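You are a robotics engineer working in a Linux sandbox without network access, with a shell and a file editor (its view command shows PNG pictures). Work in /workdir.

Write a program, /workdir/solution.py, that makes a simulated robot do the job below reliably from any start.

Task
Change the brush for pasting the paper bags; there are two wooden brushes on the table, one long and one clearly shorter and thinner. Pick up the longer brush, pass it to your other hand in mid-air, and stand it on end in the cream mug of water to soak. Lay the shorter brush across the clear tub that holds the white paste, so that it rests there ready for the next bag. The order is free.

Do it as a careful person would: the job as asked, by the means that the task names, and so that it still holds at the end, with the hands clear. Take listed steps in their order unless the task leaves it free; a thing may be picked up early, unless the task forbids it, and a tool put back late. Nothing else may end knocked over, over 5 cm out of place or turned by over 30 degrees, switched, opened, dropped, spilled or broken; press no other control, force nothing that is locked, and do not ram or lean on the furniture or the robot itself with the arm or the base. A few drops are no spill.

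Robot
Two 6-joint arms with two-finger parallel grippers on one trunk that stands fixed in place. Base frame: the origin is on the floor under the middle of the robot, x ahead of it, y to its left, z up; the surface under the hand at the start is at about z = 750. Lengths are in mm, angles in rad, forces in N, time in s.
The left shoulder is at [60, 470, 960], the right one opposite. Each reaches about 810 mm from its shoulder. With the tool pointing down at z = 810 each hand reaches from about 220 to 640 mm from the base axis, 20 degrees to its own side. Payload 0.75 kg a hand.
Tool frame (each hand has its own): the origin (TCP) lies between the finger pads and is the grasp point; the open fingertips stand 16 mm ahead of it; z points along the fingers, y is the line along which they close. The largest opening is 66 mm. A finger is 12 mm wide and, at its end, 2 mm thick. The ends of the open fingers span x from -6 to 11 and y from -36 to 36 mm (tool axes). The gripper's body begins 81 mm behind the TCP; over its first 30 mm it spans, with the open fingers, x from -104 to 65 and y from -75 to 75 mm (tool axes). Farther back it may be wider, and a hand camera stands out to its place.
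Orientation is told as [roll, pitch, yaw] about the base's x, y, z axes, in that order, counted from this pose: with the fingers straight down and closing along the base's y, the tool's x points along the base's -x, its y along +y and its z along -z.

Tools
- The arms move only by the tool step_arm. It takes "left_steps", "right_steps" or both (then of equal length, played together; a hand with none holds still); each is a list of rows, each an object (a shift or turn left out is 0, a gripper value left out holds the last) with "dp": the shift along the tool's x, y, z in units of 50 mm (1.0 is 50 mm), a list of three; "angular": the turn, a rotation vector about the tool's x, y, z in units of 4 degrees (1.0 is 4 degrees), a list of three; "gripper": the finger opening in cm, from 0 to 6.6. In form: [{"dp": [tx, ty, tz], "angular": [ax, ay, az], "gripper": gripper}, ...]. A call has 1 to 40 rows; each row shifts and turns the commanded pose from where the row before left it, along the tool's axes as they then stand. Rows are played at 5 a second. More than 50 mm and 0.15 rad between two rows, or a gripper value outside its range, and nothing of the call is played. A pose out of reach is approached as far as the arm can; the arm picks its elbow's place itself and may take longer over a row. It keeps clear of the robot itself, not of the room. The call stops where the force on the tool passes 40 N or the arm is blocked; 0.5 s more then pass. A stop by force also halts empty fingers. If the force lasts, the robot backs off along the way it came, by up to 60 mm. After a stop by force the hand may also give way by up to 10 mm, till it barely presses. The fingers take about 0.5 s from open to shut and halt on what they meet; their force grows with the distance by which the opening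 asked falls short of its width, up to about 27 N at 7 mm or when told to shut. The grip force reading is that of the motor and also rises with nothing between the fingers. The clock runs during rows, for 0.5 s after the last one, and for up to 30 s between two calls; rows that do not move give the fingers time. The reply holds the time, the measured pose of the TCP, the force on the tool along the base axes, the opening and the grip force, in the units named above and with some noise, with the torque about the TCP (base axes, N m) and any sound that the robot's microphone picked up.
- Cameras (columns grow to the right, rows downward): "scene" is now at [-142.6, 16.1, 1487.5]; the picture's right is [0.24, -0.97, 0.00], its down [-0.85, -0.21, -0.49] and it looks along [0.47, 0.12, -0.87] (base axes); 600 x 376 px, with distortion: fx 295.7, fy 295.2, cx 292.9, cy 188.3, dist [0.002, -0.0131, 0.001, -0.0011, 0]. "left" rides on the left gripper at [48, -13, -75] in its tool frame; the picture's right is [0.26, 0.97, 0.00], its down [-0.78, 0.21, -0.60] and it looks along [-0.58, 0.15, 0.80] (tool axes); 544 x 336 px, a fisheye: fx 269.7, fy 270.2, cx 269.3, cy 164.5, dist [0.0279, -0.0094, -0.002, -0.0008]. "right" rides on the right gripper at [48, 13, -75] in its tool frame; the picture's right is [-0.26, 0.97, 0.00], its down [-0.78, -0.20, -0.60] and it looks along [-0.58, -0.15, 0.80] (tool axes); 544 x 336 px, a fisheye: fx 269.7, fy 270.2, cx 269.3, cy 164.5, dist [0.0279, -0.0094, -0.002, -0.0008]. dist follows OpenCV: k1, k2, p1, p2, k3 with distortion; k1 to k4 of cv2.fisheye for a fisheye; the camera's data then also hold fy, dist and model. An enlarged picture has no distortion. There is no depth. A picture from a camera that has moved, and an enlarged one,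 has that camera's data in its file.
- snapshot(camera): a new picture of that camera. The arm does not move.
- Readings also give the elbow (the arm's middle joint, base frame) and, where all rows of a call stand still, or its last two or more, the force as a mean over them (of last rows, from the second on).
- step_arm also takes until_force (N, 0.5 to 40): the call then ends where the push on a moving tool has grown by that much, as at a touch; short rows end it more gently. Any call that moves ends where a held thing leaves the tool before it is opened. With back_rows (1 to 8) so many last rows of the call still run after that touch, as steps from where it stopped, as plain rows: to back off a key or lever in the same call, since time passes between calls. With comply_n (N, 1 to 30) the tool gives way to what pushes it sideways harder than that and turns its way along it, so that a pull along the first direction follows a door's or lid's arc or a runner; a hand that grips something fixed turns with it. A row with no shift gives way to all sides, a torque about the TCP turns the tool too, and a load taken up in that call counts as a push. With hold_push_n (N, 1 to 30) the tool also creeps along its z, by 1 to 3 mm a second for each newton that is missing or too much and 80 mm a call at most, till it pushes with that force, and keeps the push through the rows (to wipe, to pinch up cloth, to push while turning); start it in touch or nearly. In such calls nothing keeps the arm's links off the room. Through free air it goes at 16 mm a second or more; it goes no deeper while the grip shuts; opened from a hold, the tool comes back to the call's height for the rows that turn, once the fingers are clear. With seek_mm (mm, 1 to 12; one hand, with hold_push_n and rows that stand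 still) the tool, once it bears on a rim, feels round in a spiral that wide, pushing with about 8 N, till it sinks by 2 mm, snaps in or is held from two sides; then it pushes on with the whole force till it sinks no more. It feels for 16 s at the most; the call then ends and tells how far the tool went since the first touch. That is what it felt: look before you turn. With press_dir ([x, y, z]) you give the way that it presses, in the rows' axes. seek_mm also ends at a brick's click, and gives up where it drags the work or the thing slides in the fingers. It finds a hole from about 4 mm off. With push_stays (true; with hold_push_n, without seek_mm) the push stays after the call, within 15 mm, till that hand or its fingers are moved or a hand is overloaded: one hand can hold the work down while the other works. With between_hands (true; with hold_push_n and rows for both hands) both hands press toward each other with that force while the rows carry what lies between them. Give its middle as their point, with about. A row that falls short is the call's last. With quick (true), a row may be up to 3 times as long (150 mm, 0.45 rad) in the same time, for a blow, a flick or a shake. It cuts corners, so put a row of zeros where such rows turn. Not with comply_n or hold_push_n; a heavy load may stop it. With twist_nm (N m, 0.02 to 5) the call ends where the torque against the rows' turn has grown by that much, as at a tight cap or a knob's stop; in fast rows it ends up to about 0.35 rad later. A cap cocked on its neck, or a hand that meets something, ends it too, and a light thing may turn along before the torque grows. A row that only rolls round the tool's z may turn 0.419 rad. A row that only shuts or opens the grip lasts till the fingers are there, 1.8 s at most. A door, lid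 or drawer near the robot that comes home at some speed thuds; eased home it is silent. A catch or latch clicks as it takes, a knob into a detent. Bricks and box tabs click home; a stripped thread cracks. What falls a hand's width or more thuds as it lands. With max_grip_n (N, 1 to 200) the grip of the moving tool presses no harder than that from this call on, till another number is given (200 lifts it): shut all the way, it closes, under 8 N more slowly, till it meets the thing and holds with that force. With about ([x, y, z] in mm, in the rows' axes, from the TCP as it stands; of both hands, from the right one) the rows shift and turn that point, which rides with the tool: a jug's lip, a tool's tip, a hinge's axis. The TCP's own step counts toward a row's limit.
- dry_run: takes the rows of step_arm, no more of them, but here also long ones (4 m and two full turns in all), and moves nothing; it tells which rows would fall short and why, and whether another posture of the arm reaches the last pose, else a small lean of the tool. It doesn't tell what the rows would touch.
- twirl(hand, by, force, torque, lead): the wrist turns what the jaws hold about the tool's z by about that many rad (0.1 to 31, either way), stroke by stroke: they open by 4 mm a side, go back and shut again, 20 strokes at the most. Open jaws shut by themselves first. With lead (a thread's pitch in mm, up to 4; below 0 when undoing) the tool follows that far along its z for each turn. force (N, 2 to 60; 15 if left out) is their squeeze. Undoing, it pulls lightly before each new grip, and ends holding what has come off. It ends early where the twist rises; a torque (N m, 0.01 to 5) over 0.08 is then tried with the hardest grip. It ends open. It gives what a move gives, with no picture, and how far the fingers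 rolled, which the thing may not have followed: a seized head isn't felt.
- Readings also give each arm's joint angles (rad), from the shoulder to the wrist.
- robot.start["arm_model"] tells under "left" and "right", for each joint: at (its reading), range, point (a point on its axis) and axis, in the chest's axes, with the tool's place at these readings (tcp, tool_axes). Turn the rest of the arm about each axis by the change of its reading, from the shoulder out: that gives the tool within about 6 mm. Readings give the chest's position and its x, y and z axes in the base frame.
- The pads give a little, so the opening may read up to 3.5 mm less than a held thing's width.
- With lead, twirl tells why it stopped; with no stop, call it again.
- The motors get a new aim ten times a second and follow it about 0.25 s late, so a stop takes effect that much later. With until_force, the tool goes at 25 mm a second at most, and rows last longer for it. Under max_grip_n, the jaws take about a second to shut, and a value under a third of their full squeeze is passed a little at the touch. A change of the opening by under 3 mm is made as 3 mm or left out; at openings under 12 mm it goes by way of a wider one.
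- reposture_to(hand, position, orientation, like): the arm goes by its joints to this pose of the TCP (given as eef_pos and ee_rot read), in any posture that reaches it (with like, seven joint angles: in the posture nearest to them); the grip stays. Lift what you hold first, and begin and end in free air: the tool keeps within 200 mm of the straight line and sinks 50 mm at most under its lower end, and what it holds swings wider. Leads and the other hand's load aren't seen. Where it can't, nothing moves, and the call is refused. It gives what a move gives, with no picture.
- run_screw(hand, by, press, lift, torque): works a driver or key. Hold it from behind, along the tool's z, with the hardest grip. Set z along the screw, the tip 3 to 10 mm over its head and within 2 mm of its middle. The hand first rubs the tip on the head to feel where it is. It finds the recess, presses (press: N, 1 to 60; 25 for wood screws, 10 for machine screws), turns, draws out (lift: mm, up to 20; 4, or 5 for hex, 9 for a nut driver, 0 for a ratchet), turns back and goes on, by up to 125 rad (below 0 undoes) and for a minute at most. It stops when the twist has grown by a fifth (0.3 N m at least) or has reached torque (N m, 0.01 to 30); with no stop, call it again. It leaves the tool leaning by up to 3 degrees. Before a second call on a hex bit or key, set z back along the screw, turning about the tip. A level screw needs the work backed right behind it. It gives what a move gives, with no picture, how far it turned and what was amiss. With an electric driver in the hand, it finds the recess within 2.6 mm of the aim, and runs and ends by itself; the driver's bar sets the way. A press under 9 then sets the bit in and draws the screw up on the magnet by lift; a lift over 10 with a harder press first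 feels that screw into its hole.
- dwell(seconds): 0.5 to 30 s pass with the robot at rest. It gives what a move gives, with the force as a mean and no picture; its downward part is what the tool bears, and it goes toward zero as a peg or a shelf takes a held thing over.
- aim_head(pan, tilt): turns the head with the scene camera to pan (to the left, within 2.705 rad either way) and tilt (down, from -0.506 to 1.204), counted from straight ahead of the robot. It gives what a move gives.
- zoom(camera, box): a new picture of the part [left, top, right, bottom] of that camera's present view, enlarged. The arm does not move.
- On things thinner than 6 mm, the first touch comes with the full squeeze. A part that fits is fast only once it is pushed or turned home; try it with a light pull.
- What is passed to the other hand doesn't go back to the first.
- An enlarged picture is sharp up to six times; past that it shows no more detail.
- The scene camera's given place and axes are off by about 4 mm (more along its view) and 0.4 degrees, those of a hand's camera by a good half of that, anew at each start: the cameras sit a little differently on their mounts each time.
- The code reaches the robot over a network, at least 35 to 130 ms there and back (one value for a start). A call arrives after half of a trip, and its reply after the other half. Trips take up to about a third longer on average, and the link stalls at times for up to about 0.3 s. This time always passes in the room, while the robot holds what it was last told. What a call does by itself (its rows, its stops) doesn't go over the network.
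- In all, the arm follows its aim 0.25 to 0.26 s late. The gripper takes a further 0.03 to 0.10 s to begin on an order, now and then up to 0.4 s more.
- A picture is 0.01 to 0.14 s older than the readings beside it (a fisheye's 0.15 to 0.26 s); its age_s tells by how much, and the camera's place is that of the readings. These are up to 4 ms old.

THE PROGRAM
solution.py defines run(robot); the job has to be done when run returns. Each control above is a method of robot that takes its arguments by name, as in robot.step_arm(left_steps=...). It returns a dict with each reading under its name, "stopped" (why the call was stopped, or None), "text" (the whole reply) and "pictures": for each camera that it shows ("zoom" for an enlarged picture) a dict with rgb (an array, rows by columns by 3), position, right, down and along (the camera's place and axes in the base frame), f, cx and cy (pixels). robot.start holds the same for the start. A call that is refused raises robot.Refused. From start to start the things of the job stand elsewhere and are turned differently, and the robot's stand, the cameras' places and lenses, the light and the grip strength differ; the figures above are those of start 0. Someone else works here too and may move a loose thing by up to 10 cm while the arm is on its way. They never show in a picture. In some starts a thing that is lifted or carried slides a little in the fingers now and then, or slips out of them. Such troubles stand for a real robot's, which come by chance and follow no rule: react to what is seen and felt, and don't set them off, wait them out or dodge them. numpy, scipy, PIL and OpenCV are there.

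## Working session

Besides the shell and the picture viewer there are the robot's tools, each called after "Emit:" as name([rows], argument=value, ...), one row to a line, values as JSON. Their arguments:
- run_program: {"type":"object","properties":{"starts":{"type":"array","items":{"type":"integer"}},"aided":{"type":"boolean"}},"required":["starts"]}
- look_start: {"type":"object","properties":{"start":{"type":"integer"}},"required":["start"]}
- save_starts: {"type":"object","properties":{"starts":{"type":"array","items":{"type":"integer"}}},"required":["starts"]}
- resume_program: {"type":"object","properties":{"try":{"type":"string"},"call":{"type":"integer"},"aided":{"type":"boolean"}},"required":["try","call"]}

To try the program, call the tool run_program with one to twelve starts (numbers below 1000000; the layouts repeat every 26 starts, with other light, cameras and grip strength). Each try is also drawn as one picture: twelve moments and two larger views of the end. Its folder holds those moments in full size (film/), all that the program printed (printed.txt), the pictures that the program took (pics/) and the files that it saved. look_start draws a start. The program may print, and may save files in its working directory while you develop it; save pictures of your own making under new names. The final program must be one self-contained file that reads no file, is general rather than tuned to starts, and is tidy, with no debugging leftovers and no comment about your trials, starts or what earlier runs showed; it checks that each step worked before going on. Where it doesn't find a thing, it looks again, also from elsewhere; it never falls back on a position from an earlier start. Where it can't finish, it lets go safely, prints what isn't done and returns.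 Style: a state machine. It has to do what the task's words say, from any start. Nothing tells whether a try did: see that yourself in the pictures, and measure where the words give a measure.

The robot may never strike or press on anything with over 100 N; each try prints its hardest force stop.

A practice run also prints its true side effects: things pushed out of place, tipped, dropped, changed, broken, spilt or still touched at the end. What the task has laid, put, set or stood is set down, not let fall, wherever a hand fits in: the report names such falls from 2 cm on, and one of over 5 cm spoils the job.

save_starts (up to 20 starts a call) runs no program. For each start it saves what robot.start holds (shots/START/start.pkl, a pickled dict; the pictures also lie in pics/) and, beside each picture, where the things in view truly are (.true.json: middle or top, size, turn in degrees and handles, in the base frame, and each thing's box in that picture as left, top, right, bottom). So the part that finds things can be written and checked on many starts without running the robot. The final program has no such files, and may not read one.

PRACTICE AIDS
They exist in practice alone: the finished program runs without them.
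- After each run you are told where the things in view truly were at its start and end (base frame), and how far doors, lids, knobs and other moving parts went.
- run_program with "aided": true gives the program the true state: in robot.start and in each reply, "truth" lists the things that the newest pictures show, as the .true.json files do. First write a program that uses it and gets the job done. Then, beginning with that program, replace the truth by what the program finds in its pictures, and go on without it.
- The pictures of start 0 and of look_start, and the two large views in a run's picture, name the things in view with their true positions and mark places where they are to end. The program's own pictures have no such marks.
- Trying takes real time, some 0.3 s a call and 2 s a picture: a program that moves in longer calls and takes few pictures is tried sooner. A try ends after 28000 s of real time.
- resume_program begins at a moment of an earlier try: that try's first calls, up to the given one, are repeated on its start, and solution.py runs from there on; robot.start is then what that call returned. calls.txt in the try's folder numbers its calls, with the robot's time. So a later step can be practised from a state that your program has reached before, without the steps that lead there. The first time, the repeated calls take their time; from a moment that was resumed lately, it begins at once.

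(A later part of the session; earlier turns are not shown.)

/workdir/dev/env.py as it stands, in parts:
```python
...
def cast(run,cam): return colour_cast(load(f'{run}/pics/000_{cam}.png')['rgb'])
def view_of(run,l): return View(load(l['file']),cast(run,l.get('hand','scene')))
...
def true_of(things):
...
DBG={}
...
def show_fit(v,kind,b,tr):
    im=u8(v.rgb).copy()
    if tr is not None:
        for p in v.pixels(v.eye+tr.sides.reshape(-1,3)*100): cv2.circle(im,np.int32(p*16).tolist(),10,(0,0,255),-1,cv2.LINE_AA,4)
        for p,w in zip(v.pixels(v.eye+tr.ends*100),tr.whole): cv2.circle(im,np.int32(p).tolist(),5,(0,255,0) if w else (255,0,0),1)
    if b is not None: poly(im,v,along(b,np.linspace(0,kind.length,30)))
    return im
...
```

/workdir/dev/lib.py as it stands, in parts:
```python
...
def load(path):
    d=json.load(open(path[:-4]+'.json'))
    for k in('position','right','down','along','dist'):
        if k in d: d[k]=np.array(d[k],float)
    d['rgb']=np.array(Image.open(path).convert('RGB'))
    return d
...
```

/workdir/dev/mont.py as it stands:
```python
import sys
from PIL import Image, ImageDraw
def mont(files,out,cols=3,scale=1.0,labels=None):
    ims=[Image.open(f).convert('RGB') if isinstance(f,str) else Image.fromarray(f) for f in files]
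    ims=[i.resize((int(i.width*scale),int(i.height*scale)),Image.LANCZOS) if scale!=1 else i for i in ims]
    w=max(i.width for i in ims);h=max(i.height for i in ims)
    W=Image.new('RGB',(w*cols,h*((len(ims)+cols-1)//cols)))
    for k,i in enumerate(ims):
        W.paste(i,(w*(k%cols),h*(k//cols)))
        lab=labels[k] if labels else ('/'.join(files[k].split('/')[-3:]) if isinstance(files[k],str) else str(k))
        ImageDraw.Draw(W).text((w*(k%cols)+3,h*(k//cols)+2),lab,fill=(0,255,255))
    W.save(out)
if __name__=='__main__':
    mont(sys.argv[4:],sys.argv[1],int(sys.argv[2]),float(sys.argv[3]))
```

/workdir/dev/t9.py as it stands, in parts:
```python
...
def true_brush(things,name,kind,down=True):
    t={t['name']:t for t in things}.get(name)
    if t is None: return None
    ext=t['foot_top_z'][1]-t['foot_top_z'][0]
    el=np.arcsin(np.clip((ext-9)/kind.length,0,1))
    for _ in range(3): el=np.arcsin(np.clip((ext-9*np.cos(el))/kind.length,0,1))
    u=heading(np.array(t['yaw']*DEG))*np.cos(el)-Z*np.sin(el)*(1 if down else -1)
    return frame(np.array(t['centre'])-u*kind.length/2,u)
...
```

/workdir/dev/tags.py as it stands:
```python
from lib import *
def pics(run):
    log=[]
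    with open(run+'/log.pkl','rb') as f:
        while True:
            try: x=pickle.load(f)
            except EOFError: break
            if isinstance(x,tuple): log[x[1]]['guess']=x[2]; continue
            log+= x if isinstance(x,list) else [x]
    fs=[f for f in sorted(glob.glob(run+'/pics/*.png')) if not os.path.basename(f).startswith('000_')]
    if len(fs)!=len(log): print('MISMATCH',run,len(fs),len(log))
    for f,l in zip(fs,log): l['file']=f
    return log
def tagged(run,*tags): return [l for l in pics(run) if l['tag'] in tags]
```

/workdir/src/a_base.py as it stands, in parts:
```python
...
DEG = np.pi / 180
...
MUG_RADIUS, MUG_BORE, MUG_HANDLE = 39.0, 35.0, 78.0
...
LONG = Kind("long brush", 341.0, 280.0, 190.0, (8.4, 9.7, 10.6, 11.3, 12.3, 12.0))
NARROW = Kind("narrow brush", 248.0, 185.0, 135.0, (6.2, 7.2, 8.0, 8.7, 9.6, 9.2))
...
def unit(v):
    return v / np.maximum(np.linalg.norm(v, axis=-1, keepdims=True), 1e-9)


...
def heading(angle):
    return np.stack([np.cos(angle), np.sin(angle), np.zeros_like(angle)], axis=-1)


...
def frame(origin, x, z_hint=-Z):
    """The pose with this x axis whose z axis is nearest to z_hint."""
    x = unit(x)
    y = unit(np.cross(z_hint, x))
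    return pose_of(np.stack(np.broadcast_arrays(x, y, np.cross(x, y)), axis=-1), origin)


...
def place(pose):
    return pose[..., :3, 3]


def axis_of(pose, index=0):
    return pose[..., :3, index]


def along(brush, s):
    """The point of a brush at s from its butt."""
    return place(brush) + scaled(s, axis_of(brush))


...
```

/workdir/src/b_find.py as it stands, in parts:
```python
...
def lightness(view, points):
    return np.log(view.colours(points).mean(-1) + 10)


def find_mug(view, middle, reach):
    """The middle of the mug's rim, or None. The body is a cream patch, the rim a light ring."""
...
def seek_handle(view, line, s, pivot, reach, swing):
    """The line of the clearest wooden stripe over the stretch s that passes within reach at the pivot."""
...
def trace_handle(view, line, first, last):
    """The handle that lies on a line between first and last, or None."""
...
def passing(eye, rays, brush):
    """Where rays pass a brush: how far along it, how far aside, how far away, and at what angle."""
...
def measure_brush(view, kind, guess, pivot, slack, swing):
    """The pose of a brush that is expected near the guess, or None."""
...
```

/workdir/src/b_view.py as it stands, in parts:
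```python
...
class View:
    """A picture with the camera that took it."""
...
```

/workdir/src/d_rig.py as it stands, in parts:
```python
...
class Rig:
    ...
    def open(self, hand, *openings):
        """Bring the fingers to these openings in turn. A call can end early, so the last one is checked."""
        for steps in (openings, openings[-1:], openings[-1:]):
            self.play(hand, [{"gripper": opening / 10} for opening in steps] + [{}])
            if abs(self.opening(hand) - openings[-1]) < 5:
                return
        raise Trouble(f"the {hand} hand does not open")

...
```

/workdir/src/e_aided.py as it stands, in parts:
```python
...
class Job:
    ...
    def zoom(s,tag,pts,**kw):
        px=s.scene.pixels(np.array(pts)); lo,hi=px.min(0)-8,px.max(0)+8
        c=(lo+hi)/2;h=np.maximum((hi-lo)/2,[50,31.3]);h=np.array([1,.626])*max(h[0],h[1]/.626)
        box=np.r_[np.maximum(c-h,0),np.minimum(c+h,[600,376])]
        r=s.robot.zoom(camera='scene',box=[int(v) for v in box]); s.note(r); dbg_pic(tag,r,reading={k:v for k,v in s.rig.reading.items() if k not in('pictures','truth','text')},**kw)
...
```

View /tmp/m.png

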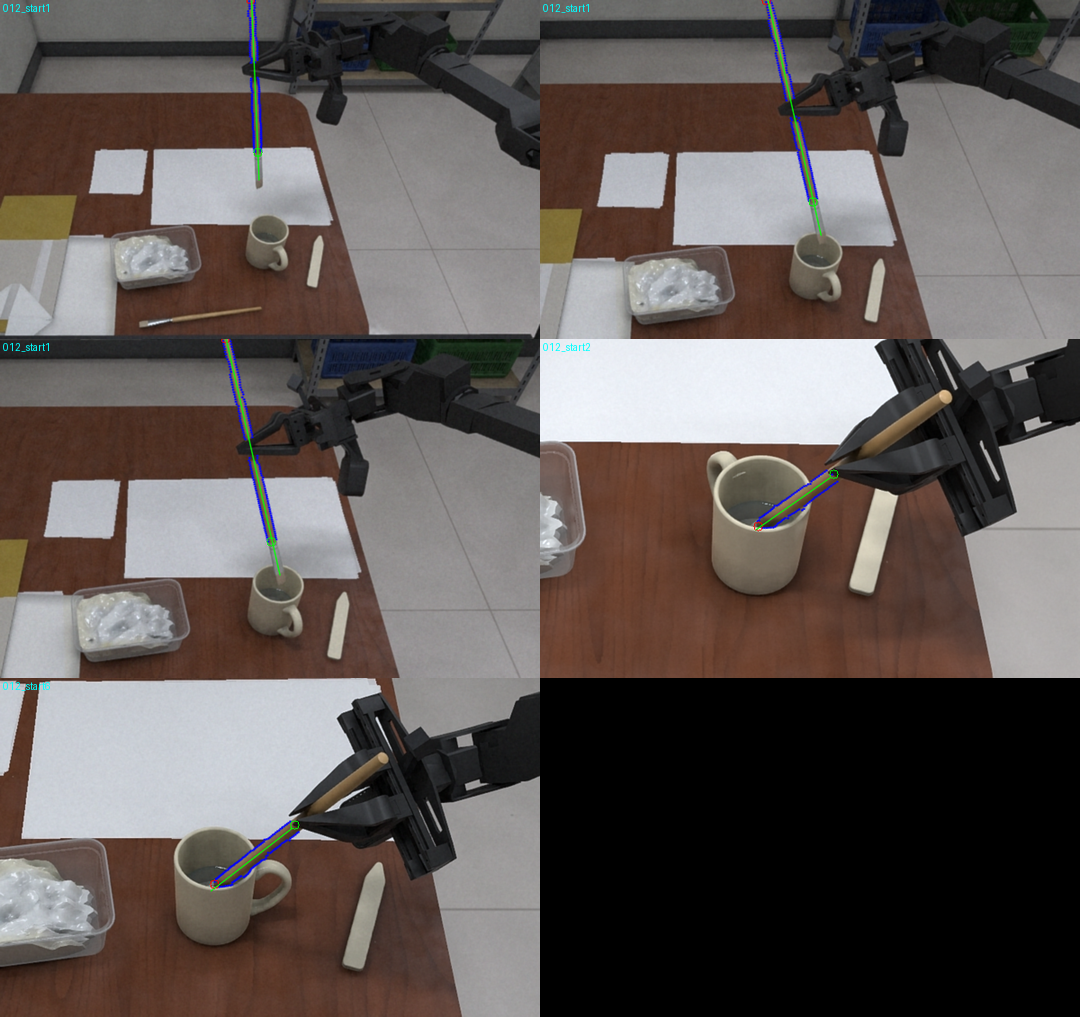

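```bash
cd /workdir && python3 - <<'EOF'
import glob,json,numpy as np
np.set_printoptions(precision=2,suppress=True)
seen=set()
for f in sorted(glob.glob('runs/012_start1/pics/*zoom.json'))+['runs/012_start1/pics/000_scene.json']:
    j=json.load(open(f)); k=tuple(np.round(j['position']))
    if k in seen: continue
    seen.add(k); a=np.array(j['along']); print(f[-14:],np.array(j['position']),'pan %.3f tilt %.3f'%(np.arctan2(a[1],a[0]),-np.arcsin(a[2])), np.array(j['right']))
EOF
grep -n aim_head runs/012_start1/calls.txt | head -5; sed -n 3,6p runs/012_start1/calls.txt; sed -n 60,72p runs/012_start1/calls.txt; cat dev/lib.py | head -30
```

```text
/005_zoom.json [-133.4    0.1 1495.6] pan 0.001 tilt 0.947 [ 0. -1.  0.]
/070_zoom.json [-142.5   35.1 1495.3] pan 0.499 tilt 0.950 [ 0.48 -0.88  0.  ]
/076_zoom.json [-142.5  -35.  1495.3] pan -0.498 tilt 0.950 [-0.48 -0.88  0.  ]
/082_zoom.json [-121.1   -0.  1515.3] pan -0.000 tilt 0.700 [-0. -1.  0.]
/088_zoom.json [-133.5   -0.  1495.5] pan -0.000 tilt 0.948 [-0. -1.  0.]
/093_zoom.json [-142.5   35.2 1495.5] pan 0.500 tilt 0.948 [ 0.48 -0.88  0.  ]
/099_zoom.json [-142.5  -35.3 1495.5] pan -0.501 tilt 0.948 [-0.48 -0.88  0.  ]
/106_zoom.json [-121.    -0.1 1515.5] pan -0.001 tilt 0.698 [-0. -1.  0.]
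/111_zoom.json [-133.6   -0.1 1495.3] pan -0.001 tilt 0.951 [-0. -1.  0.]
/117_zoom.json [-142.6   35.2 1495.3] pan 0.500 tilt 0.951 [ 0.48 -0.88  0.  ]
/122_zoom.json [-142.6  -35.1 1495.3] pan -0.499 tilt 0.951 [-0.48 -0.88  0.  ]
000_scene.json [-128.6    0.4 1502.1] pan 0.005 tilt 0.861 [ 0. -1.  0.]
3:3 7.6 s aim_head
50:50 88.7 s aim_head
55:55 94.7 s aim_head
60:60 100.6 s aim_head
65:65 107.4 s aim_head
3 7.6 s aim_head
4 7.7 s zoom
5 7.7 s zoom
6 7.8 s zoom
60 100.6 s aim_head
61 100.6 s zoom
62 100.7 s zoom
63 100.7 s zoom
64 100.8 s zoom
65 107.4 s aim_head
66 107.5 s zoom
67 107.6 s zoom
68 107.6 s zoom
69 107.7 s zoom
70 114.0 s aim_head
71 114.0 s zoom
72 114.1 s zoom
import numpy as np, json, cv2, pickle, glob, os, sys
from PIL import Image
sys.path.insert(0,'/workdir/dev')
from mont import mont
def load(path):
    d=json.load(open(path[:-4]+'.json'))
    for k in('position','right','down','along','dist'):
        if k in d: d[k]=np.array(d[k],float)
    d['rgb']=np.array(Image.open(path).convert('RGB'))
    return d
def proj(c,P):
    P=np.atleast_2d(P)-c['position']
    x,y,z=P@c['right'],P@c['down'],P@c['along']
    m=c.get('model')
    if m=='fisheye':
        r=np.hypot(x,y)+1e-9; t=np.arctan2(r,z);k=c['dist']
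        s=t*(1+k[0]*t**2+k[1]*t**4+k[2]*t**6+k[3]*t**8)/r
        u,v=x*s,y*s
    else:
        u,v=x/z,y/z
        if m=='radial':
            k1,k2,p1,p2,k3=c['dist'];r2=u*u+v*v;s=1+k1*r2+k2*r2**2+k3*r2**3
            u,v=u*s+2*p1*u*v+p2*(r2+2*u*u),v*s+p1*(r2+2*v*v)+2*p2*u*v
    return np.stack([u*c['f']+c['cx'],v*c.get('fy',c['f'])+c['cy']],1)
def outlines(things):
    out=[]
    for t in things:
        if 'yaw' not in t: continue
        c=np.array(t['centre']);a=np.radians(t['yaw']);u=np.array([np.cos(a),np.sin(a),0]);v=np.array([-u[1],u[0],0])
        if 'brush' in t['name']: out.append(c+np.linspace(-.5,.5,30)[:,None]*t['size'][0]*u)
```

```bash
cd /workdir && cat > solution.py <<'EOF'
import numpy as np, pickle
def run(robot):
    r = robot.snapshot(camera="scene")
    sc = r["pictures"]["scene"]
    T = {t["name"]: t for t in r["truth"]}
    mug, br = np.array(T["mug"]["centre"]), np.array(T["paste brush"]["centre"])
    bearing = np.arctan2(mug[1], mug[0] + 207)
    out = []
    for d in (-0.75, 0.75, 0.0):
        a = robot.aim_head(pan=float(bearing + d), tilt=0.8)
        if d < 0: print([k for k in a], list(a.get("pictures", {})), a["time"], r["time"])
        p = robot.snapshot(camera="scene")["pictures"]["scene"]
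        pts = np.array([mug + [x, y, z] for x in (-70, 70) for y in (-70, 70) for z in (-47, 47)] + [br + (br - mug) * 0.7]) - p["position"]
        uv = np.stack([pts @ p["right"], pts @ p["down"]], 1) / (pts @ p["along"])[:, None] * p["f"] + [p["cx"], p["cy"]]
        size = np.array([600, 376.]); lo, hi = uv.min(0) - 8, uv.max(0) + 8
        half = size / 2 * min(max((hi - lo) / size), 1)
        mid = np.clip((lo + hi) / 2, half, size - half)
        z = robot.zoom(camera="scene", box=[int(v) for v in np.r_[mid - half, mid + half]])
        print(z["time"], z.get("right_eef_pos"), a["right_eef_pos"], a["right_ee_rot"])
        out.append(dict(pic=z["pictures"]["zoom"], truth=z["truth"], reading={k: v for k, v in a.items() if "eef" in k or "ee_rot" in k}))
    pickle.dump(out, open("stereo.pkl", "wb"))
EOF
```

```text
(no output)
```

Emit:
resume_program(try="runs/012_start1", call=56, aided=true)

```text
start 1: the program crashed; ended at 97 s after 2 calls; force stops 0; side effects: bone folder tipped; mug tipped; bone folder on the floor; spilled 115 ml or g; spilled 4 ml, which were soaked up; bone folder was pushed out of place; picture: runs/013_start1/film.png
truly, at the start (base frame, mm): paste brush middle [364.0, 63.0, 811.0], turned 64.0 degrees; mug middle [392.0, -180.0, 797.0], turned -157.0 degrees; narrow brush middle [255.0, -31.0, 755.0], turned 99.0 degrees; paste tub middle [379.0, 64.0, 778.0], turned -81.0 degrees; starch paste middle [374.0, 77.0, 769.0]; bone folder middle [392.0, -289.0, 753.0], turned -18.0 degrees; half-made paper bag middle [318.0, 358.0, 754.0]; card mat middle [325.0, 362.0, 750.0], its own corners [[188.0, 591.0, 750.0], [176.0, 138.0, 750.0], [459.0, 151.0, 750.0], [475.0, 568.0, 750.0]], 100% lying open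; cardboard former middle [403.0, 359.0, 753.0], turned -90.0 degrees; paper sheet under the former middle [316.0, 392.0, 751.0], its own corners [[163.0, 618.0, 750.0], [174.0, 149.0, 751.0], [469.0, 189.0, 751.0], [458.0, 610.0, 750.0]], 100% lying open; spare blank middle [631.0, -134.0, 751.0], its own corners [[501.0, 78.0, 751.0], [496.0, -342.0, 751.0], [761.0, -345.0, 751.0], [766.0, 75.0, 751.0]], 100% lying open; spare blank middle [633.0, -137.0, 752.0], its own corners [[505.0, 75.0, 752.0], [496.0, -345.0, 752.0], [761.0, -350.0, 752.0], [770.0, 70.0, 752.0]], 100% lying open; spare blank middle [633.0, -135.0, 750.0], its own corners [[506.0, 78.0, 750.0], [496.0, -342.0, 750.0], [761.0, -348.0, 751.0], [771.0, 71.0, 750.0]], 100% lying open; spare blank middle [634.0, -128.0, 751.0], its own corners [[499.0, 81.0, 751.0], [504.0, -339.0, 751.0], [769.0, -336.0, 751.0], [764.0, 84.0, 751.0]], 100% lying open; spare blank middle [639.0, -128.0, 751.0], its own corners [[503.0, 80.0, 751.0], [510.0, -340.0, 751.0], [775.0, -335.0, 751.0], [768.0, 85.0, 751.0]], 100% lying open; spare blank middle [637.0, -140.0, 750.0], its own corners [[500.0, 67.0, 750.0], [511.0, -353.0, 750.0], [775.0, -346.0, 750.0], [764.0, 74.0, 750.0]], 100% lying open
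truly, at the end (base frame, mm): paste brush middle [367.0, -468.0, 1105.0], turned -3.0 degrees; mug middle [385.0, -256.0, 781.0], turned 174.0 degrees; narrow brush middle [255.0, -31.0, 755.0], turned 99.0 degrees; paste tub middle [379.0, 64.0, 778.0], turned -81.0 degrees; paper sheet under the former middle [316.0, 392.0, 751.0], its own corners [[163.0, 618.0, 750.0], [174.0, 149.0, 751.0], [469.0, 189.0, 751.0], [458.0, 610.0, 750.0]], 100% lying open; half-made paper bag middle [318.0, 358.0, 754.0]; card mat middle [325.0, 362.0, 750.0], its own corners [[188.0, 591.0, 750.0], [176.0, 138.0, 750.0], [459.0, 151.0, 750.0], [475.0, 568.0, 750.0]], 100% lying open; cardboard former middle [403.0, 359.0, 753.0], turned -90.0 degrees; paper bag middle [425.0, 711.0, 752.0]; paper bag middle [450.0, 750.0, 782.0]; paper bag middle [442.0, 755.0, 778.0]; paper bag middle [428.0, 758.0, 775.0]; paper bag middle [429.0, 753.0, 771.0]; paper bag middle [428.0, 750.0, 768.0]; paper bag middle [423.0, 749.0, 764.0]; paper bag middle [424.0, 746.0, 761.0]
Traceback (most recent call last):
  File "solution.py", line 11, in run
    if d < 0: print([k for k in a], list(a.get("pictures", {})), a["time"], r["time"])
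                                                                            ~^^^^^^^^
KeyError: 'time'
```

Emit:
resume_program(try="runs/012_start6", call=57, aided=true)

```text
start 6: the program crashed; ended at 101 s after 2 calls; force stops 0; side effects: brush is still touched; picture: runs/014_start6/film.png
truly, at the start (base frame, mm): paste brush middle [414.0, 163.0, 811.0], turned 64.0 degrees; mug middle [440.0, -48.0, 797.0], turned -90.0 degrees; narrow brush middle [238.0, 90.0, 755.0], turned -76.0 degrees; paste tub middle [429.0, 163.0, 778.0], turned -81.0 degrees; starch paste middle [424.0, 177.0, 769.0]; bone folder middle [442.0, -189.0, 753.0], turned -18.0 degrees; half-made paper bag middle [368.0, 458.0, 754.0]; card mat middle [375.0, 462.0, 750.0], its own corners [[238.0, 691.0, 750.0], [226.0, 238.0, 750.0], [509.0, 251.0, 750.0], [525.0, 668.0, 750.0]], 100% lying open; paper sheet under the former middle [366.0, 492.0, 751.0], its own corners [[213.0, 718.0, 750.0], [224.0, 249.0, 751.0], [519.0, 289.0, 751.0], [508.0, 710.0, 750.0]], 100% lying open; cardboard former middle [453.0, 459.0, 753.0], turned -90.0 degrees
truly, at the end (base frame, mm): paste brush middle [434.0, -94.0, 1075.0], turned 80.0 degrees; mug middle [440.0, -48.0, 797.0], turned -90.0 degrees; narrow brush middle [238.0, 90.0, 755.0], turned -76.0 degrees; paste tub middle [429.0, 164.0, 778.0], turned -81.0 degrees; half-made paper bag middle [368.0, 458.0, 754.0]; paper sheet under the former middle [366.0, 492.0, 751.0], its own corners [[213.0, 718.0, 750.0], [224.0, 249.0, 751.0], [519.0, 289.0, 751.0], [508.0, 710.0, 750.0]], 100% lying open; card mat middle [375.0, 462.0, 750.0], its own corners [[238.0, 691.0, 750.0], [226.0, 238.0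, 750.0], [509.0, 251.0, 750.0], [525.0, 668.0, 750.0]], 100% lying open; cardboard former middle [453.0, 459.0, 753.0], turned -90.0 degrees; bone folder middle [442.0, -189.0, 753.0], turned -18.0 degrees; starch paste middle [424.0, 176.0, 769.0]
Traceback (most recent call last):
  File "solution.py", line 11, in run
    if d < 0: print([k for k in a], list(a.get("pictures", {})), a["time"], r["time"])
                                                                            ~^^^^^^^^
KeyError: 'time'
```

Emit:
resume_program(try="runs/010_start24", call=50, aided=true)

```text
start 24: the program crashed; ended at 88 s after 2 calls; force stops 0; side effects: none; picture: runs/015_start24/film.png
truly, at the start (base frame, mm): paste brush middle [614.0, 163.0, 811.0], turned 64.0 degrees; mug middle [639.0, -74.0, 797.0], turned 169.0 degrees; narrow brush middle [463.0, -25.0, 755.0], turned 58.0 degrees; paste tub middle [629.0, 163.0, 778.0], turned -81.0 degrees; bone folder middle [642.0, -189.0, 753.0], turned -18.0 degrees
truly, at the end (base frame, mm): paste brush middle [614.0, -125.0, 898.0], turned 50.0 degrees; mug middle [639.0, -74.0, 797.0], turned 169.0 degrees; narrow brush middle [463.0, -25.0, 755.0], turned 58.0 degrees; paste tub middle [629.0, 163.0, 778.0], turned -81.0 degrees; paper sheet under the former middle [566.0, 492.0, 751.0], its own corners [[413.0, 718.0, 750.0], [424.0, 249.0, 751.0], [719.0, 289.0, 751.0], [708.0, 710.0, 750.0]], 100% lying open; half-made paper bag middle [568.0, 458.0, 754.0]; card mat middle [575.0, 462.0, 750.0], its own corners [[438.0, 691.0, 750.0], [426.0, 238.0, 750.0], [709.0, 251.0, 750.0], [725.0, 668.0, 750.0]], 100% lying open
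Traceback (most recent call last):
  File "solution.py", line 11, in run
    if d < 0: print([k for k in a], list(a.get("pictures", {})), a["time"], r["time"])
                                                                            ~^^^^^^^^
KeyError: 'time'
```

```bash
cd /workdir && sed -i 's/, a\["time"\], r\["time"\])/, a["time"])/; s/print(z\["time"\], z.get("right_eef_pos"), /print(a["time"], list(z), /' solution.py && for r in 012_start1 012_start6 010_start24; do echo $r; grep zoom runs/$r/calls.txt | sed -n 5,9p | tr '\n' ';'; echo; done
```

```text
012_start1
21 34.9 s zoom;39 67.5 s zoom;42 71.3 s zoom;45 74.4 s zoom;47 77.9 s zoom;
012_start6
24 39.2 s zoom;42 69.0 s zoom;46 73.8 s zoom;48 77.6 s zoom;52 87.6 s zoom;
010_start24
24 36.1 s zoom;38 62.3 s zoom;41 65.8 s zoom;43 69.6 s zoom;48 85.7 s zoom;
```

Emit:
resume_program(try="runs/012_start1", call=45, aided=true)

```text
start 1: the program ran to its end; ended at 80 s after 10 calls; force stops 0; side effects: brush is still touched; picture: runs/016_start1/film.png
truly, at the start (base frame, mm): paste brush middle [364.0, 63.0, 811.0], turned 64.0 degrees; mug middle [392.0, -180.0, 797.0], turned -157.0 degrees; narrow brush middle [255.0, -31.0, 755.0], turned 99.0 degrees; paste tub middle [379.0, 64.0, 778.0], turned -81.0 degrees; starch paste middle [374.0, 77.0, 769.0]; bone folder middle [392.0, -289.0, 753.0], turned -18.0 degrees; half-made paper bag middle [318.0, 358.0, 754.0]; card mat middle [325.0, 362.0, 750.0], its own corners [[188.0, 591.0, 750.0], [176.0, 138.0, 750.0], [459.0, 151.0, 750.0], [475.0, 568.0, 750.0]], 100% lying open; cardboard former middle [403.0, 359.0, 753.0], turned -90.0 degrees; paper sheet under the former middle [316.0, 392.0, 751.0], its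 own corners [[163.0, 618.0, 750.0], [174.0, 149.0, 751.0], [469.0, 189.0, 751.0], [458.0, 610.0, 750.0]], 100% lying open; spare blank middle [631.0, -134.0, 751.0], its own corners [[501.0, 78.0, 751.0], [496.0, -342.0, 751.0], [761.0, -345.0, 751.0], [766.0, 75.0, 751.0]], 100% lying open; spare blank middle [633.0, -137.0, 752.0], its own corners [[505.0, 75.0, 752.0], [496.0, -345.0, 752.0], [761.0, -350.0, 752.0], [770.0, 70.0, 752.0]], 100% lying open; spare blank middle [633.0, -135.0, 750.0], its own corners [[506.0, 78.0, 750.0], [496.0, -342.0, 750.0], [761.0, -348.0, 751.0], [771.0, 71.0, 750.0]], 100% lying open; spare blank middle [634.0, -128.0, 751.0], its own corners [[499.0, 81.0, 751.0], [504.0, -339.0, 751.0], [769.0, -336.0, 751.0], [764.0, 84.0, 751.0]], 100% lying open; spare blank middle [639.0, -128.0, 751.0], its own corners [[503.0, 80.0, 751.0], [510.0, -340.0, 751.0], [775.0, -335.0, 751.0], [768.0, 85.0, 751.0]], 100% lying open; spare blank middle [637.0, -140.0, 750.0], its own corners [[500.0, 67.0, 750.0], [511.0, -353.0, 750.0], [775.0, -346.0, 750.0], [764.0, 74.0, 750.0]], 100% lying open
truly, at the end (base frame, mm): paste brush middle [457.0, -120.0, 1025.0], turned -150.0 degrees; mug middle [392.0, -180.0, 797.0], turned -157.0 degrees; narrow brush middle [255.0, -31.0, 755.0], turned 99.0 degrees; paste tub middle [379.0, 64.0, 778.0], turned -81.0 degrees; spare blank middle [631.0, -134.0, 751.0], its own corners [[501.0, 78.0, 751.0], [496.0, -342.0, 751.0], [761.0, -345.0, 751.0], [766.0, 75.0, 751.0]], 100% lying open; spare blank middle [633.0, -137.0, 752.0], its own corners [[505.0, 75.0, 752.0], [496.0, -345.0, 752.0], [761.0, -350.0, 752.0], [770.0, 70.0, 752.0]], 100% lying open; spare blank middle [634.0, -128.0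, 751.0], its own corners [[499.0, 81.0, 751.0], [504.0, -339.0, 751.0], [769.0, -336.0, 751.0], [764.0, 84.0, 751.0]], 100% lying open; spare blank middle [633.0, -135.0, 750.0], its own corners [[506.0, 78.0, 750.0], [496.0, -342.0, 750.0], [761.0, -348.0, 751.0], [771.0, 71.0, 750.0]], 100% lying open; paper sheet under the former middle [316.0, 392.0, 751.0], its own corners [[163.0, 618.0, 750.0], [174.0, 149.0, 751.0], [469.0, 189.0, 751.0], [458.0, 610.0, 750.0]], 100% lying open; spare blank middle [639.0, -128.0, 751.0], its own corners [[503.0, 80.0, 751.0], [510.0, -340.0, 751.0], [775.0, -335.0, 751.0], [768.0, 85.0, 751.0]], 100% lying open; spare blank middle [637.0, -140.0, 750.0], its own corners [[500.0, 67.0, 750.0], [511.0, -353.0, 750.0], [775.0, -346.0, 750.0], [764.0, 74.0, 750.0]], 100% lying open; half-made paper bag middle [318.0, 358.0, 754.0]; card mat middle [325.0, 362.0, 750.0], its own corners [[188.0, 591.0, 750.0], [176.0, 138.0, 750.0], [459.0, 151.0, 750.0], [475.0, 568.0, 750.0]], 100% lying open; starch paste middle [374.0, 77.0, 769.0]; cardboard former middle [403.0, 359.0, 753.0], turned -90.0 degrees; bone folder middle [392.0, -289.0, 753.0], turned -18.0 degrees
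['stopped', 'text', 'time', 'left_eef_pos', 'left_ee_rot', 'left_ft_force', 'left_wrist_torque', 'left_width', 'left_grasp_force', 'left_joint angles', 'left_elbow', 'right_eef_pos', 'right_ee_rot', 'right_ft_force', 'right_wrist_torque', 'right_width', 'right_grasp_force', 'right_joint angles', 'right_elbow', 'chest position', 'chest axes', 'head pan, tilt', 'truth', 'pictures'] [] 76.2
76.2 ['stopped', 'text', '2.20 times; it has an f, cx and cy of its own', 'truth', 'pictures'] [461.4, -101.2, 1033.4] [-0.85, 0.864, -2.337]
78.4 ['stopped', 'text', '1.61 times; it has an f, cx and cy of its own', 'truth', 'pictures'] [461.7, -101.1, 1033.1] [-0.85, 0.862, -2.337]
80.0 ['stopped', 'text', '1.96 times; it has an f, cx and cy of its own', 'truth', 'pictures'] [461.7, -101.1, 1032.8] [-0.85, 0.862, -2.339]
```

Emit:
resume_program(try="runs/012_start6", call=46, aided=true)

```text
start 6: the program ran to its end; ended at 80 s after 10 calls; force stops 0; side effects: brush is still touched; picture: runs/017_start6/film.png
truly, at the start (base frame, mm): paste brush middle [414.0, 163.0, 811.0], turned 64.0 degrees; mug middle [440.0, -48.0, 797.0], turned -90.0 degrees; narrow brush middle [238.0, 90.0, 755.0], turned -76.0 degrees; paste tub middle [429.0, 163.0, 778.0], turned -81.0 degrees; starch paste middle [424.0, 177.0, 769.0]; bone folder middle [442.0, -189.0, 753.0], turned -18.0 degrees; half-made paper bag middle [368.0, 458.0, 754.0]; card mat middle [375.0, 462.0, 750.0], its own corners [[238.0, 691.0, 750.0], [226.0, 238.0, 750.0], [509.0, 251.0, 750.0], [525.0, 668.0, 750.0]], 100% lying open; paper sheet under the former middle [366.0, 492.0, 751.0], its own corners [[213.0, 718.0, 750.0], [224.0, 249.0, 751.0], [519.0, 289.0, 751.0],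 [508.0, 710.0, 750.0]], 100% lying open; cardboard former middle [453.0, 459.0, 753.0], turned -90.0 degrees
truly, at the end (base frame, mm): paste brush middle [370.0, -90.0, 1028.0], turned 50.0 degrees; mug middle [440.0, -48.0, 797.0], turned -90.0 degrees; narrow brush middle [238.0, 90.0, 755.0], turned -76.0 degrees; paste tub middle [429.0, 164.0, 778.0], turned -81.0 degrees; half-made paper bag middle [368.0, 458.0, 754.0]; paper sheet under the former middle [366.0, 492.0, 751.0], its own corners [[213.0, 718.0, 750.0], [224.0, 249.0, 751.0], [519.0, 289.0, 751.0], [508.0, 710.0, 750.0]], 100% lying open; card mat middle [375.0, 462.0, 750.0], its own corners [[238.0, 691.0, 750.0], [226.0, 238.0, 750.0], [509.0, 251.0, 750.0], [525.0, 668.0, 750.0]], 100% lying open; cardboard former middle [453.0, 459.0, 753.0], turned -90.0 degrees; bone folder middle [442.0, -189.0, 753.0], turned -18.0 degrees; starch paste middle [424.0, 176.0, 769.0]
['stopped', 'text', 'time', 'left_eef_pos', 'left_ee_rot', 'left_ft_force', 'left_wrist_torque', 'left_width', 'left_grasp_force', 'left_joint angles', 'left_elbow', 'right_eef_pos', 'right_ee_rot', 'right_ft_force', 'right_wrist_torque', 'right_width', 'right_grasp_force', 'right_joint angles', 'right_elbow', 'chest position', 'chest axes', 'head pan, tilt', 'truth', 'pictures'] [] 75.5
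75.5 ['stopped', 'text', '2.47 times; it has an f, cx and cy of its own', 'truth', 'pictures'] [357.9, -121.0, 1104.6] [1.928, 1.072, 0.794]
77.7 ['stopped', 'text', '3.23 times; it has an f, cx and cy of its own', 'truth', 'pictures'] [357.9, -121.2, 1104.3] [1.928, 1.072, 0.794]
79.4 ['stopped', 'text', '3.16 times; it has an f, cx and cy of its own', 'truth', 'pictures'] [357.9, -121.3, 1104.1] [1.93, 1.074, 0.796]
```

Emit:
resume_program(try="runs/010_start24", call=41, aided=true)

```text
start 24: the program ran to its end; ended at 71 s after 10 calls; force stops 0; side effects: brush is still touched; picture: runs/018_start24/film.png
truly, at the start (base frame, mm): paste brush middle [614.0, 163.0, 811.0], turned 64.0 degrees; mug middle [639.0, -74.0, 797.0], turned 169.0 degrees; narrow brush middle [463.0, -25.0, 755.0], turned 58.0 degrees; paste tub middle [629.0, 163.0, 778.0], turned -81.0 degrees; bone folder middle [642.0, -189.0, 753.0], turned -18.0 degrees
truly, at the end (base frame, mm): paste brush middle [602.0, -131.0, 1017.0], turned 48.0 degrees; mug middle [639.0, -74.0, 797.0], turned 169.0 degrees; narrow brush middle [463.0, -25.0, 755.0], turned 58.0 degrees; paste tub middle [629.0, 163.0, 778.0], turned -81.0 degrees; bone folder middle [642.0, -189.0, 753.0], turned -18.0 degrees; paper sheet under the former middle [566.0, 492.0, 751.0], its own corners [[413.0, 718.0, 750.0], [424.0, 249.0, 751.0], [719.0, 289.0, 751.0], [708.0, 710.0, 750.0]], 100% lying open; half-made paper bag middle [568.0, 458.0, 754.0]; card mat middle [575.0, 462.0, 750.0], its own corners [[438.0, 691.0, 750.0], [426.0, 238.0, 750.0], [709.0, 251.0, 750.0], [725.0, 668.0, 750.0]], 100% lying open
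['stopped', 'text', 'time', 'left_eef_pos', 'left_ee_rot', 'left_ft_force', 'left_wrist_torque', 'left_width', 'left_grasp_force', 'left_joint angles', 'left_elbow', 'right_eef_pos', 'right_ee_rot', 'right_ft_force', 'right_wrist_torque', 'right_width', 'right_grasp_force', 'right_joint angles', 'right_elbow', 'chest position', 'chest axes', 'head pan, tilt', 'truth', 'pictures'] [] 67.5
67.5 ['stopped', 'text', '2.13 times; it has an f, cx and cy of its own', 'truth', 'pictures'] [578.6, -149.2, 1087.6] [2.639, 1.11, 0.799]
69.7 ['stopped', 'text', '2.73 times; it has an f, cx and cy of its own', 'truth', 'pictures'] [578.7, -149.3, 1087.3] [2.64, 1.11, 0.799]
71.3 ['stopped', 'text', '2.68 times; it has an f, cx and cy of its own', 'truth', 'pictures'] [578.7, -149.1, 1087.3] [2.64, 1.11, 0.799]
```

```bash
cd /workdir/dev && cat > t10.py <<'EOF'
from t9 import *
import env
env.dbg=lambda *a:None
FINE=heading(np.arange(0,360,3)*DEG)
def rim_centre(view,spot):
    radii=np.arange(MUG_BORE-4,MUG_BORE+3.1,0.1)
    rise=ndimage.gaussian_filter1d(lightness(view,spot+FINE[:,None]*radii[:,None]),5,axis=1,order=1)
    edge=radii[np.argmax(rise,axis=1)]
    fit=least_squares(lambda c: FINE[:,:2]@c[:2]+c[2]-edge,[0,0,MUG_BORE],loss='cauchy',f_scale=0.4)
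    return spot+[*fit.x[:2],0],fit.x[2],np.median(np.abs(fit.fun))
def plane(view,tr):
    mid=unit(tr.sides.sum(0)); 
    w=np.ones(len(mid))
    for _ in range(4):
        n=np.linalg.svd(mid*w[:,None])[2][-1]; r=mid@n; w=1/np.sqrt(1+(r/0.0005)**2)
    return n
for run,src in (('016_start1','012_start1'),('017_start6','012_start6'),('018_start24','010_start24')):
    D=pickle.load(open(f'/workdir/runs/{run}/stereo.pkl','rb')); c=cast('/workdir/runs/'+src,'scene')
    T=true_of(D[0]['truth']); tb=true_brush(D[0]['truth'],'paste brush',LONG); M=place(T['mug'])
    views=[View(d['pic'],c) for d in D]; mugs=[]
    for v in views:
        m=find_mug(v,M,110); m2,r,e=rim_centre(v,m); m2,r,e=rim_centre(v,m2); mugs.append(m2); print(run,'mug',m-M,np.round(m2-M,2).tolist(),'r %.2f e %.2f'%(r,e))
    mug=np.mean(mugs[:2],0); trs=[]
    for v,m in zip(views,mugs):
        R=Rotation.align_vectors([mug-v.eye],[m-v.eye])[0].as_matrix(); v.axes=v.axes@R.T
        line=seek_handle(v,tb,np.arange(0,280,3.),120,45,.5); trs.append(trace_handle(v,line,-70,430))
    n=[plane(v,t) for v,t in zip(views,trs)]
    u=unit(np.cross(n[0],n[1])); u*=np.sign(u@axis_of(tb))
    p=np.linalg.solve([n[0],n[1],u],[n[0]@views[0].eye,n[1]@views[1].eye,u@place(tb)])
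    b=frame(p,u); s=np.mean([passing(v.eye,t.ends,b)[0][1] for v,t in zip(views[:2],trs)])
    tip=along(b,s+61); print('   stereo tip',tip-mug,'true',along(tb,341)-M,'err',tip-mug-along(tb,341)+M,'angle %.1f'%np.degrees(np.arccos(u@axis_of(tb))),[t.whole for t in trs],[passing(v.eye,t.ends,b)[0] for v,t in zip(views,trs)], 'third', (tip-views[2].eye)@n[2])
EOF
python3 t10.py
```

```text
016_start1 mug [-7.  0.  0.] [-5.02, -0.78, 0.0] r 35.59 e 0.16
016_start1 mug [-2.  3.  0.] [-0.96, 2.43, 0.0] r 35.78 e 0.24
016_start1 mug [-4.  1.  0.] [-1.98, 0.77, 0.0] r 35.54 e 0.17
   stereo tip [-30.1   6.   41.2] true [-34.9   6.   39.5] err [ 4.8 -0.   1.7] angle 0.9 [array([False,  True]), array([ True,  True]), array([ True,  True])] [array([117.2, 277.4]), array([  0.8, 277.4]), array([  1.7, 277.4])] third 0.1949493865907719
017_start6 mug [-4. -7.  0.] [-3.47, -6.34, 0.0] r 35.79 e 0.14
017_start6 mug [ 0. -1.  0.] [1.35, -1.32, 0.0] r 35.97 e 0.18
017_start6 mug [ 0. -6.  0.] [0.82, -4.51, 0.0] r 35.95 e 0.15
   stereo tip [-20.1   1.9  32.5] true [-21.7  -3.4  30. ] err [1.6 5.3 2.5] angle 1.9 [array([False,  True]), array([False,  True]), array([ True,  True])] [array([ -7. , 278.7]), array([  1.5, 277.9]), array([ -7.7, 278.6])] third -0.23375871079783833
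018_start24 mug [-10.   6.   0.] [-8.13, 8.19, 0.0] r 35.55 e 0.24
018_start24 mug [-11.   5.   0.] [-9.68, 6.08, 0.0] r 35.58 e 0.21
018_start24 mug [-11.   7.   0.] [-10.1, 7.54, 0.0] r 35.52 e 0.21
   stereo tip [-6.7  0.8 18.4] true [-10.7  -3.5  16.3] err [4.1 4.3 2.2] angle 2.0 [array([ True,  True]), array([False,  True]), array([False,  True])] [array([  0.3, 280.2]), array([ 67.3, 280.2]), array([  4.6, 279.9])] third 0.16845886554990128
```

```bash
cd /workdir && tail -8 runs/012_start1/dbg.txt | cut -c1-200; echo; awk '/STATE pick_long/{f=1} /STATE pass_long/{f=0} /STATE lay_narrow/{f=1} f{print}' runs/012_start9/dbg.txt | grep -v "pic#\|mug share\|handle " | cut -c1-150; echo; awk '/STATE pick_narrow/{f=1} /STATE lay_narrow/{f=0} f{print}' runs/012_start4/dbg.txt | grep -v "pic#\|mug \|handle \|tub\|long" | cut -c1-150 | head -14; cd dev; python3 mont.py /tmp/m.png 3 0.7 $(ls ../runs/012_start9/pics/*zoom.png | tail -12 | sed -n '1p;6p;7p;8p;10p;12p') 
```

```text
  TROUBLE the mug and the tub are not both to be seen
STATE recover t88 cpu471
STATE give_up t88 cpu471
      t708 r n40 p[ 341.  -471.3  692.4] q[ -1  31 135   7  12  -8] F[-7  0  9] w6.4 g32.3 
      t710 r n7 p[ 343.  -471.3  691.9] q[ -1  32 135   7  11  -8] F[-5  0  7] w37.6 g0.1  heard: thud, thud
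   NOTE heard: thud, thud
      t712 r n8 p[ 340.8 -471.5  765.3] q[ -1  16 137   3  26  -5] F[  9   1 -12] w37.6 g0.1 
      t716 r n12 p[ 335.4 -470.9 1077.8] q[  0 -16 103   0  93   0] F[ 1 -1 -9] w37.6 g0.0 

STATE pick_long t4 cpu7
  plan left cost 8.8+0.9 s 85 z [ 0.5 -0.6 -0.6]
      t14 l n2 p[ 342.6  468.1 1077.4] q[  0 -14 102   0  93   0] F[10  1  4] w38.0 g0.0 
      t19 l n24 p[ 286.9 -142.3  869.1] q[ -76   43   75   52   25 -142] F[-4 16  5] w38.0 g0.0 
      t21 l n5 p[ 289.5 -163.8  861.1] q[ -75   47   69   48   24 -138] F[-6 20  4] w38.0 g0.0 
    measure n89 whole[0 1] misfit 25.4 bias -0.13 d [  4.4 -10.2   2.7] a [-3.6 -1.6]
  standoff 65.0 error [-6.9 11.3  4.9] moved [ 2.6  6.  -9.4]
      t23 l n5 p[ 296.6 -160.5  855.2] q[ -74   47   70   50   23 -144] F[ 1 -7  4] w38.0 g0.1 
      t24 l n4 p[ 296.8 -156.4  849.5] q[ -74   47   71   51   22 -145] F[ 1 -6  3] w38.0 g0.0 
    measure n90 whole[0 1] misfit 19.2 bias 0.01 d [2.  0.7 0.6] a [-0.2 -1.9]
  standoff 65.0 error [-0.7 -1.1 -0.5] moved [ 4.7  5.9 -9.4]
      t26 l n6 p[ 310.4 -176.5  822.5] q[ -73   55   61   45   23 -138] F[-5 23  6] w38.0 g0.1 
      t28 l n4 p[ 314.6 -179.1  827.2] q[ -73   55   59   42   24 -135] F[-7 24  6] w38.0 g0.1 
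    measure n92 whole[0 1] misfit 31.2 bias 0.20 d [ 1.6  1.1 -2.1] a [-0.  -0.7]
  standoff 28 error [-2.8 -0.5 -1.5] moved [ 6.   7.3 -7.3]
      t30 l n5 p[ 331.1 -193.7  809.8] q[ -72   62   49   38   26 -129] F[-7 25  6] w38.0 g0.0 
    measure n92 whole[0 1] misfit 30.3 bias -0.26 d [ 3.   2.  -7.8] a [-0.2  2.1]
  standoff 0 error [-3.8 -2.4 -8.1] moved [ 7.5 12.8 -0.8]
      t31 l n4 p[ 330.8 -187.1  799.6] q[ -72   62   52   40   25 -132] F[  6 -27  -8] w38.5 g0.7 
      t33 l n5 p[ 330.8 -184.6  807.2] q[ -72   60   53   38   25 -130] F[  4 -13 -10] w38.0 g0.1 
      t34 l n4 p[ 332.2 -187.8  819.2] q[ -72   59   53   39   25 -131] F[  7 -27  -9] w38.0 g0.1 
    measure n80 whole[0 1] misfit 33.0 bias 0.11 d [-1.8 -1.1  0.8] a [0.4 1.6]
  standoff 0 error [3.3 2.5 1.3] moved [ 5.8 12.2 -2. ]
      t36 l n2 p[ 332.2 -187.8  819.6] q[ -72   59   53   40   25 -131] F[  6 -21  -3] w9.2 g23.0 
      t39 l n12 p[ 331.2 -185.6  909.3] q[ -72   51   51   28   34 -118] F[-1  4 -9] w9.2 g23.1 
STATE lay_narrow t129 cpu16
  plan cost 0.3 s 136
      t136 r n29 p[ 422.4 -182.1  918.2] q[  38   22   86    0   69 -106] F[2 2 7] w8.6 g23.3 
      t138 r n6 p[ 418.5 -187.6  884. ] q[  38   25   88    0   67 -106] F[-3 -3  4] w8.6 g23.4 
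    tub score 0.77 paste 0.84 3763
    measure n13 whole[1 1] misfit 63.8 bias 0.88 d [39.  -2.1  2.6] a [-10.5 -34.4]
  held mid[ 394.2 -170.1  865.2] yaw157.3 el37.4 TRUE [423.0, -188.0, 872.0] yaw150.0 el1 foot866.0
  lay change [ 16.6 -17.2  23.7] [-0.3 37.2 11.2]
      t142 r n16 p[ 437.6 -203.1  862.6] q[ 50  30  94 -41  65 -61] F[2 2 5] w8.5 g22.5 
      t145 r n8 p[ 436.8 -206.4  837.9] q[ 50  33  95 -43  63 -58] F[-2 -1  5] w8.3 g23.1 
  lay error [ 0.6 -2.5 -5.8]
    tub score 0.59 paste 0.56 2647
  held None TRUE [446.0, -206.0, 833.0] yaw138.0 el15 foot796.0
  TROUBLE the tub is no longer where it was
STATE recover t145 cpu17
      t148 r n10 p[ 433.7 -206.8  897.5] q[ 51  27  92 -40  71 -66] F[-1 -2 -8] w8.3 g23.1 
STATE survey t148 cpu17
      t155 r n32 p[ 340.5 -474.9 1082.3] q[ -3 -15 102   2  93  -3] F[14 -2  8] w8.3 g22.8 
    tub score 0.90 paste 0.92 31371
    standing score 1.00 towards 3 veer 0 lean 34
  mug [ 272.2 -350.1  845. ] 4 TRUE [258.0, -360.0, 797.0] yaw-135.0 foot750.0
  tub [ 420.2 -187.1  806. ] 54 TRUE [418.0, -187.0, 778.0] yaw-126.0 foot750.0
  long mid[ 336.1 -346.7  898.4] yaw-177.0 el-56.0 TRUE [335.0, -343.0, 898.0] yaw-173.0 el55 foot754.0
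  narrow None TRUE [336.0, -478.0, 1069.0] yaw4.0 el28 foot1007.0
STATE lay_narrow t155 cpu21
  plan cost 0.3 s 136
      t169 r n35 p[ 422.5 -185.3  907.4] q[  39   24   86   -1   69 -105] F[3 1 6] w8.3 g23.5 
      t170 r n5 p[ 419.1 -186.1  884.8] q[  38   26   88    0   67 -106] F[2 2 6] w8.3 g23.6 
    tub score 0.75 paste 0.90 3877
  held None TRUE [423.0, -186.0, 871.0] yaw149.0 el25 foot815.0
  lay change [ 0.  0. -0.] [-0.2 -0.  -0. ]
      t173 r n7 p[ 418.9 -186.6  839.8] q[  38   29   91    0   60 -106] F[2 2 6] w8.5 g23.1 
      t175 r n9 p[ 421.4 -185.   818.4] q[  38   32   92    0   56 -106] F[ 2  1 14] w8.5 g22.9 
  lay error [ 1.8  1.6 -1.6]
    tub score 0.73 paste 0.47 3684
  held None TRUE [425.0, -185.0, 808.0] yaw150.0 el1 foot801.0
      t178 r n5 p[ 419.3 -187.1  810.4] q[  38   32   92    0   56 -106] F[-6 -3  3] w24.5 g0.3 
      t181 r n11 p[ 415.9 -190.3  876.2] q[  38   27   88    0   68 -106] F[ 1  1 -8] w24.5 g0.1 
STATE survey t181 cpu22
      t187 r n27 p[ 337.9 -473.2 1083.3] q[ -2 -16 102   2  93  -2] F[13  0  7] w24.5 g0.1 
    tub score 0.67 paste 0.70 31687
    standing score 1.00 towards 3 veer 0 lean 34
  mug [ 272.2 -350.1  845. ] 3 TRUE [258.0, -360.0, 797.0] yaw-135.0 foot750.0
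  tub [ 417.2 -193.1  806. ] 57 TRUE [419.0, -187.0, 778.0] yaw-126.0 foot750.0
  long mid[ 336.1 -346.7  898.4] yaw-177.0 el-56.0 TRUE [335.0, -343.0, 898.0] yaw-173.0 el55 foot754.0
  narrow mid[ 431.8 -190.5  813.7] yaw151.7 el-2.4 TRUE [421.0, -185.0, 816.0] yaw151.0 el6 foot799.0

STATE pick_narrow t88 cpu9
  plan left cost 3.0+0.1 s 155 z [-0.1 -0.3 -1. ]
      t93 l n2 p[ 339.1  476.3 1077. ] q[  3 -15 103  -3  93   3] F[ 9 -1  5] w38.4 g0.0 
      t98 l n21 p[257.1 -59.1 840.6] q[ -65   43   67  -14   61 -150] F[-8 18  2] w38.4 g0.1 
      t100 l n5 p[252.3 -71.2 829.9] q[ -66   45   65  -15   59 -150] F[-7 16  3] w38.4 g0.1 
    measure n26 whole[0 1] misfit 2.3 bias 0.11 d [ 2.3  6.8 -2.3] a [-2.  -2.6]
  standoff 65.0 error [-2.8 -6.6 -0.8] moved [7.  2.3 1.3]
      t102 l n6 p[253.5 -78.9 792.6] q[ -66   50   64  -16   56 -151] F[-7 18  5] w38.4 g0.0 
    measure n10 whole[0 1] misfit 24.4 bias -0.02 d [-39.9  46.1 -12.4] a [ 2.3 -5.7]
STATE recover t102 cpu9
      t104 l n8 p[257.5 -64.3 821.1] q[ -65   46   65  -16   61 -151] F[  9 -22  -6] w38.4 g0.0 
STATE survey t104 cpu9
      t110 l n26 p[ 339.9  476.6 1081.1] q[  3 -15 102  -3  93   3] F[14 -1  5] w38.4 g0.0 
    standing score 1.00 towards 54 veer 0 lean 34
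```

View /tmp/m.png

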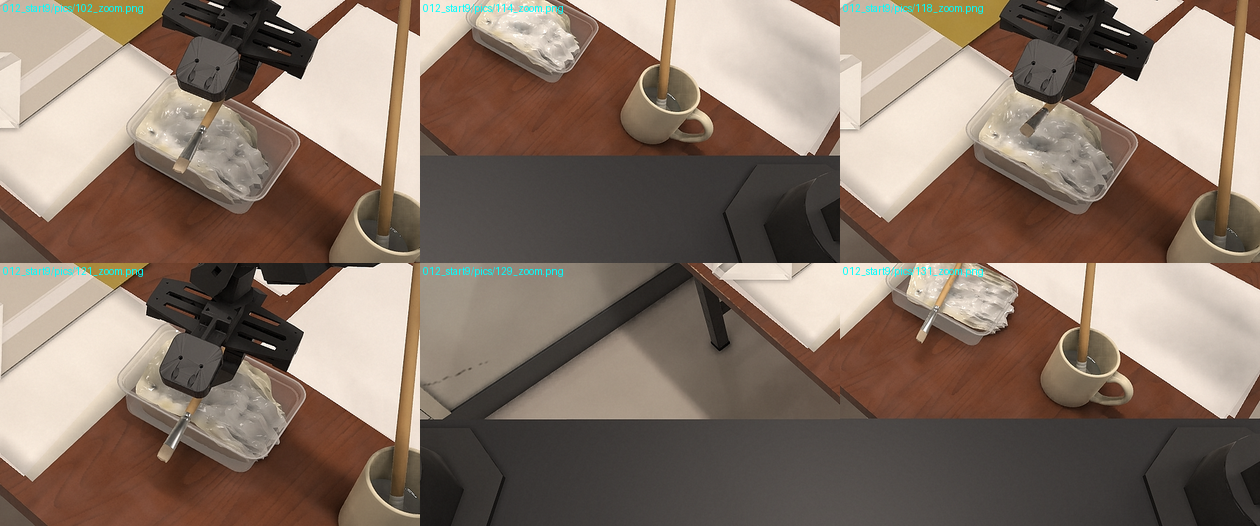

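```bash
cd /workdir/dev && python3 - <<'EOF'
from env import *
run='/workdir/runs/012_start4'
ims=[]
for l in tagged(run,'pick_narrow')[:3]:
    t=[t for t in l['truth'] if t['name']=='narrow brush']; print(l['file'][-14:],[(x['centre'],x['yaw']) for x in t])
    v=view_of(run,l); b=measure_brush(v,NARROW,*l['guess'][1:]); ims.append(show_fit(v,NARROW,b,DBG['trace']))
mont(ims,'/tmp/m.png',3,0.8)
EOF
```

```text
s/073_left.png [([250.0, -111.0, 755.0], 91.0)]
    measure n26 whole[0 1] misfit 2.3 bias 0.11 d [ 2.3  6.8 -2.3] a [-2.  -2.6]
s/075_left.png [([298.0, -127.0, 755.0], 87.0)]
    measure n10 whole[0 1] misfit 24.4 bias -0.02 d [-39.9  46.1 -12.4] a [ 2.3 -5.7]
s/090_left.png [([298.0, -127.0, 755.0], 87.0)]
    measure n60 whole[1 1] misfit 1.7 bias 0.15 d [ 3.1  7.1 -2.7] a [-1.5 -1.3]
```

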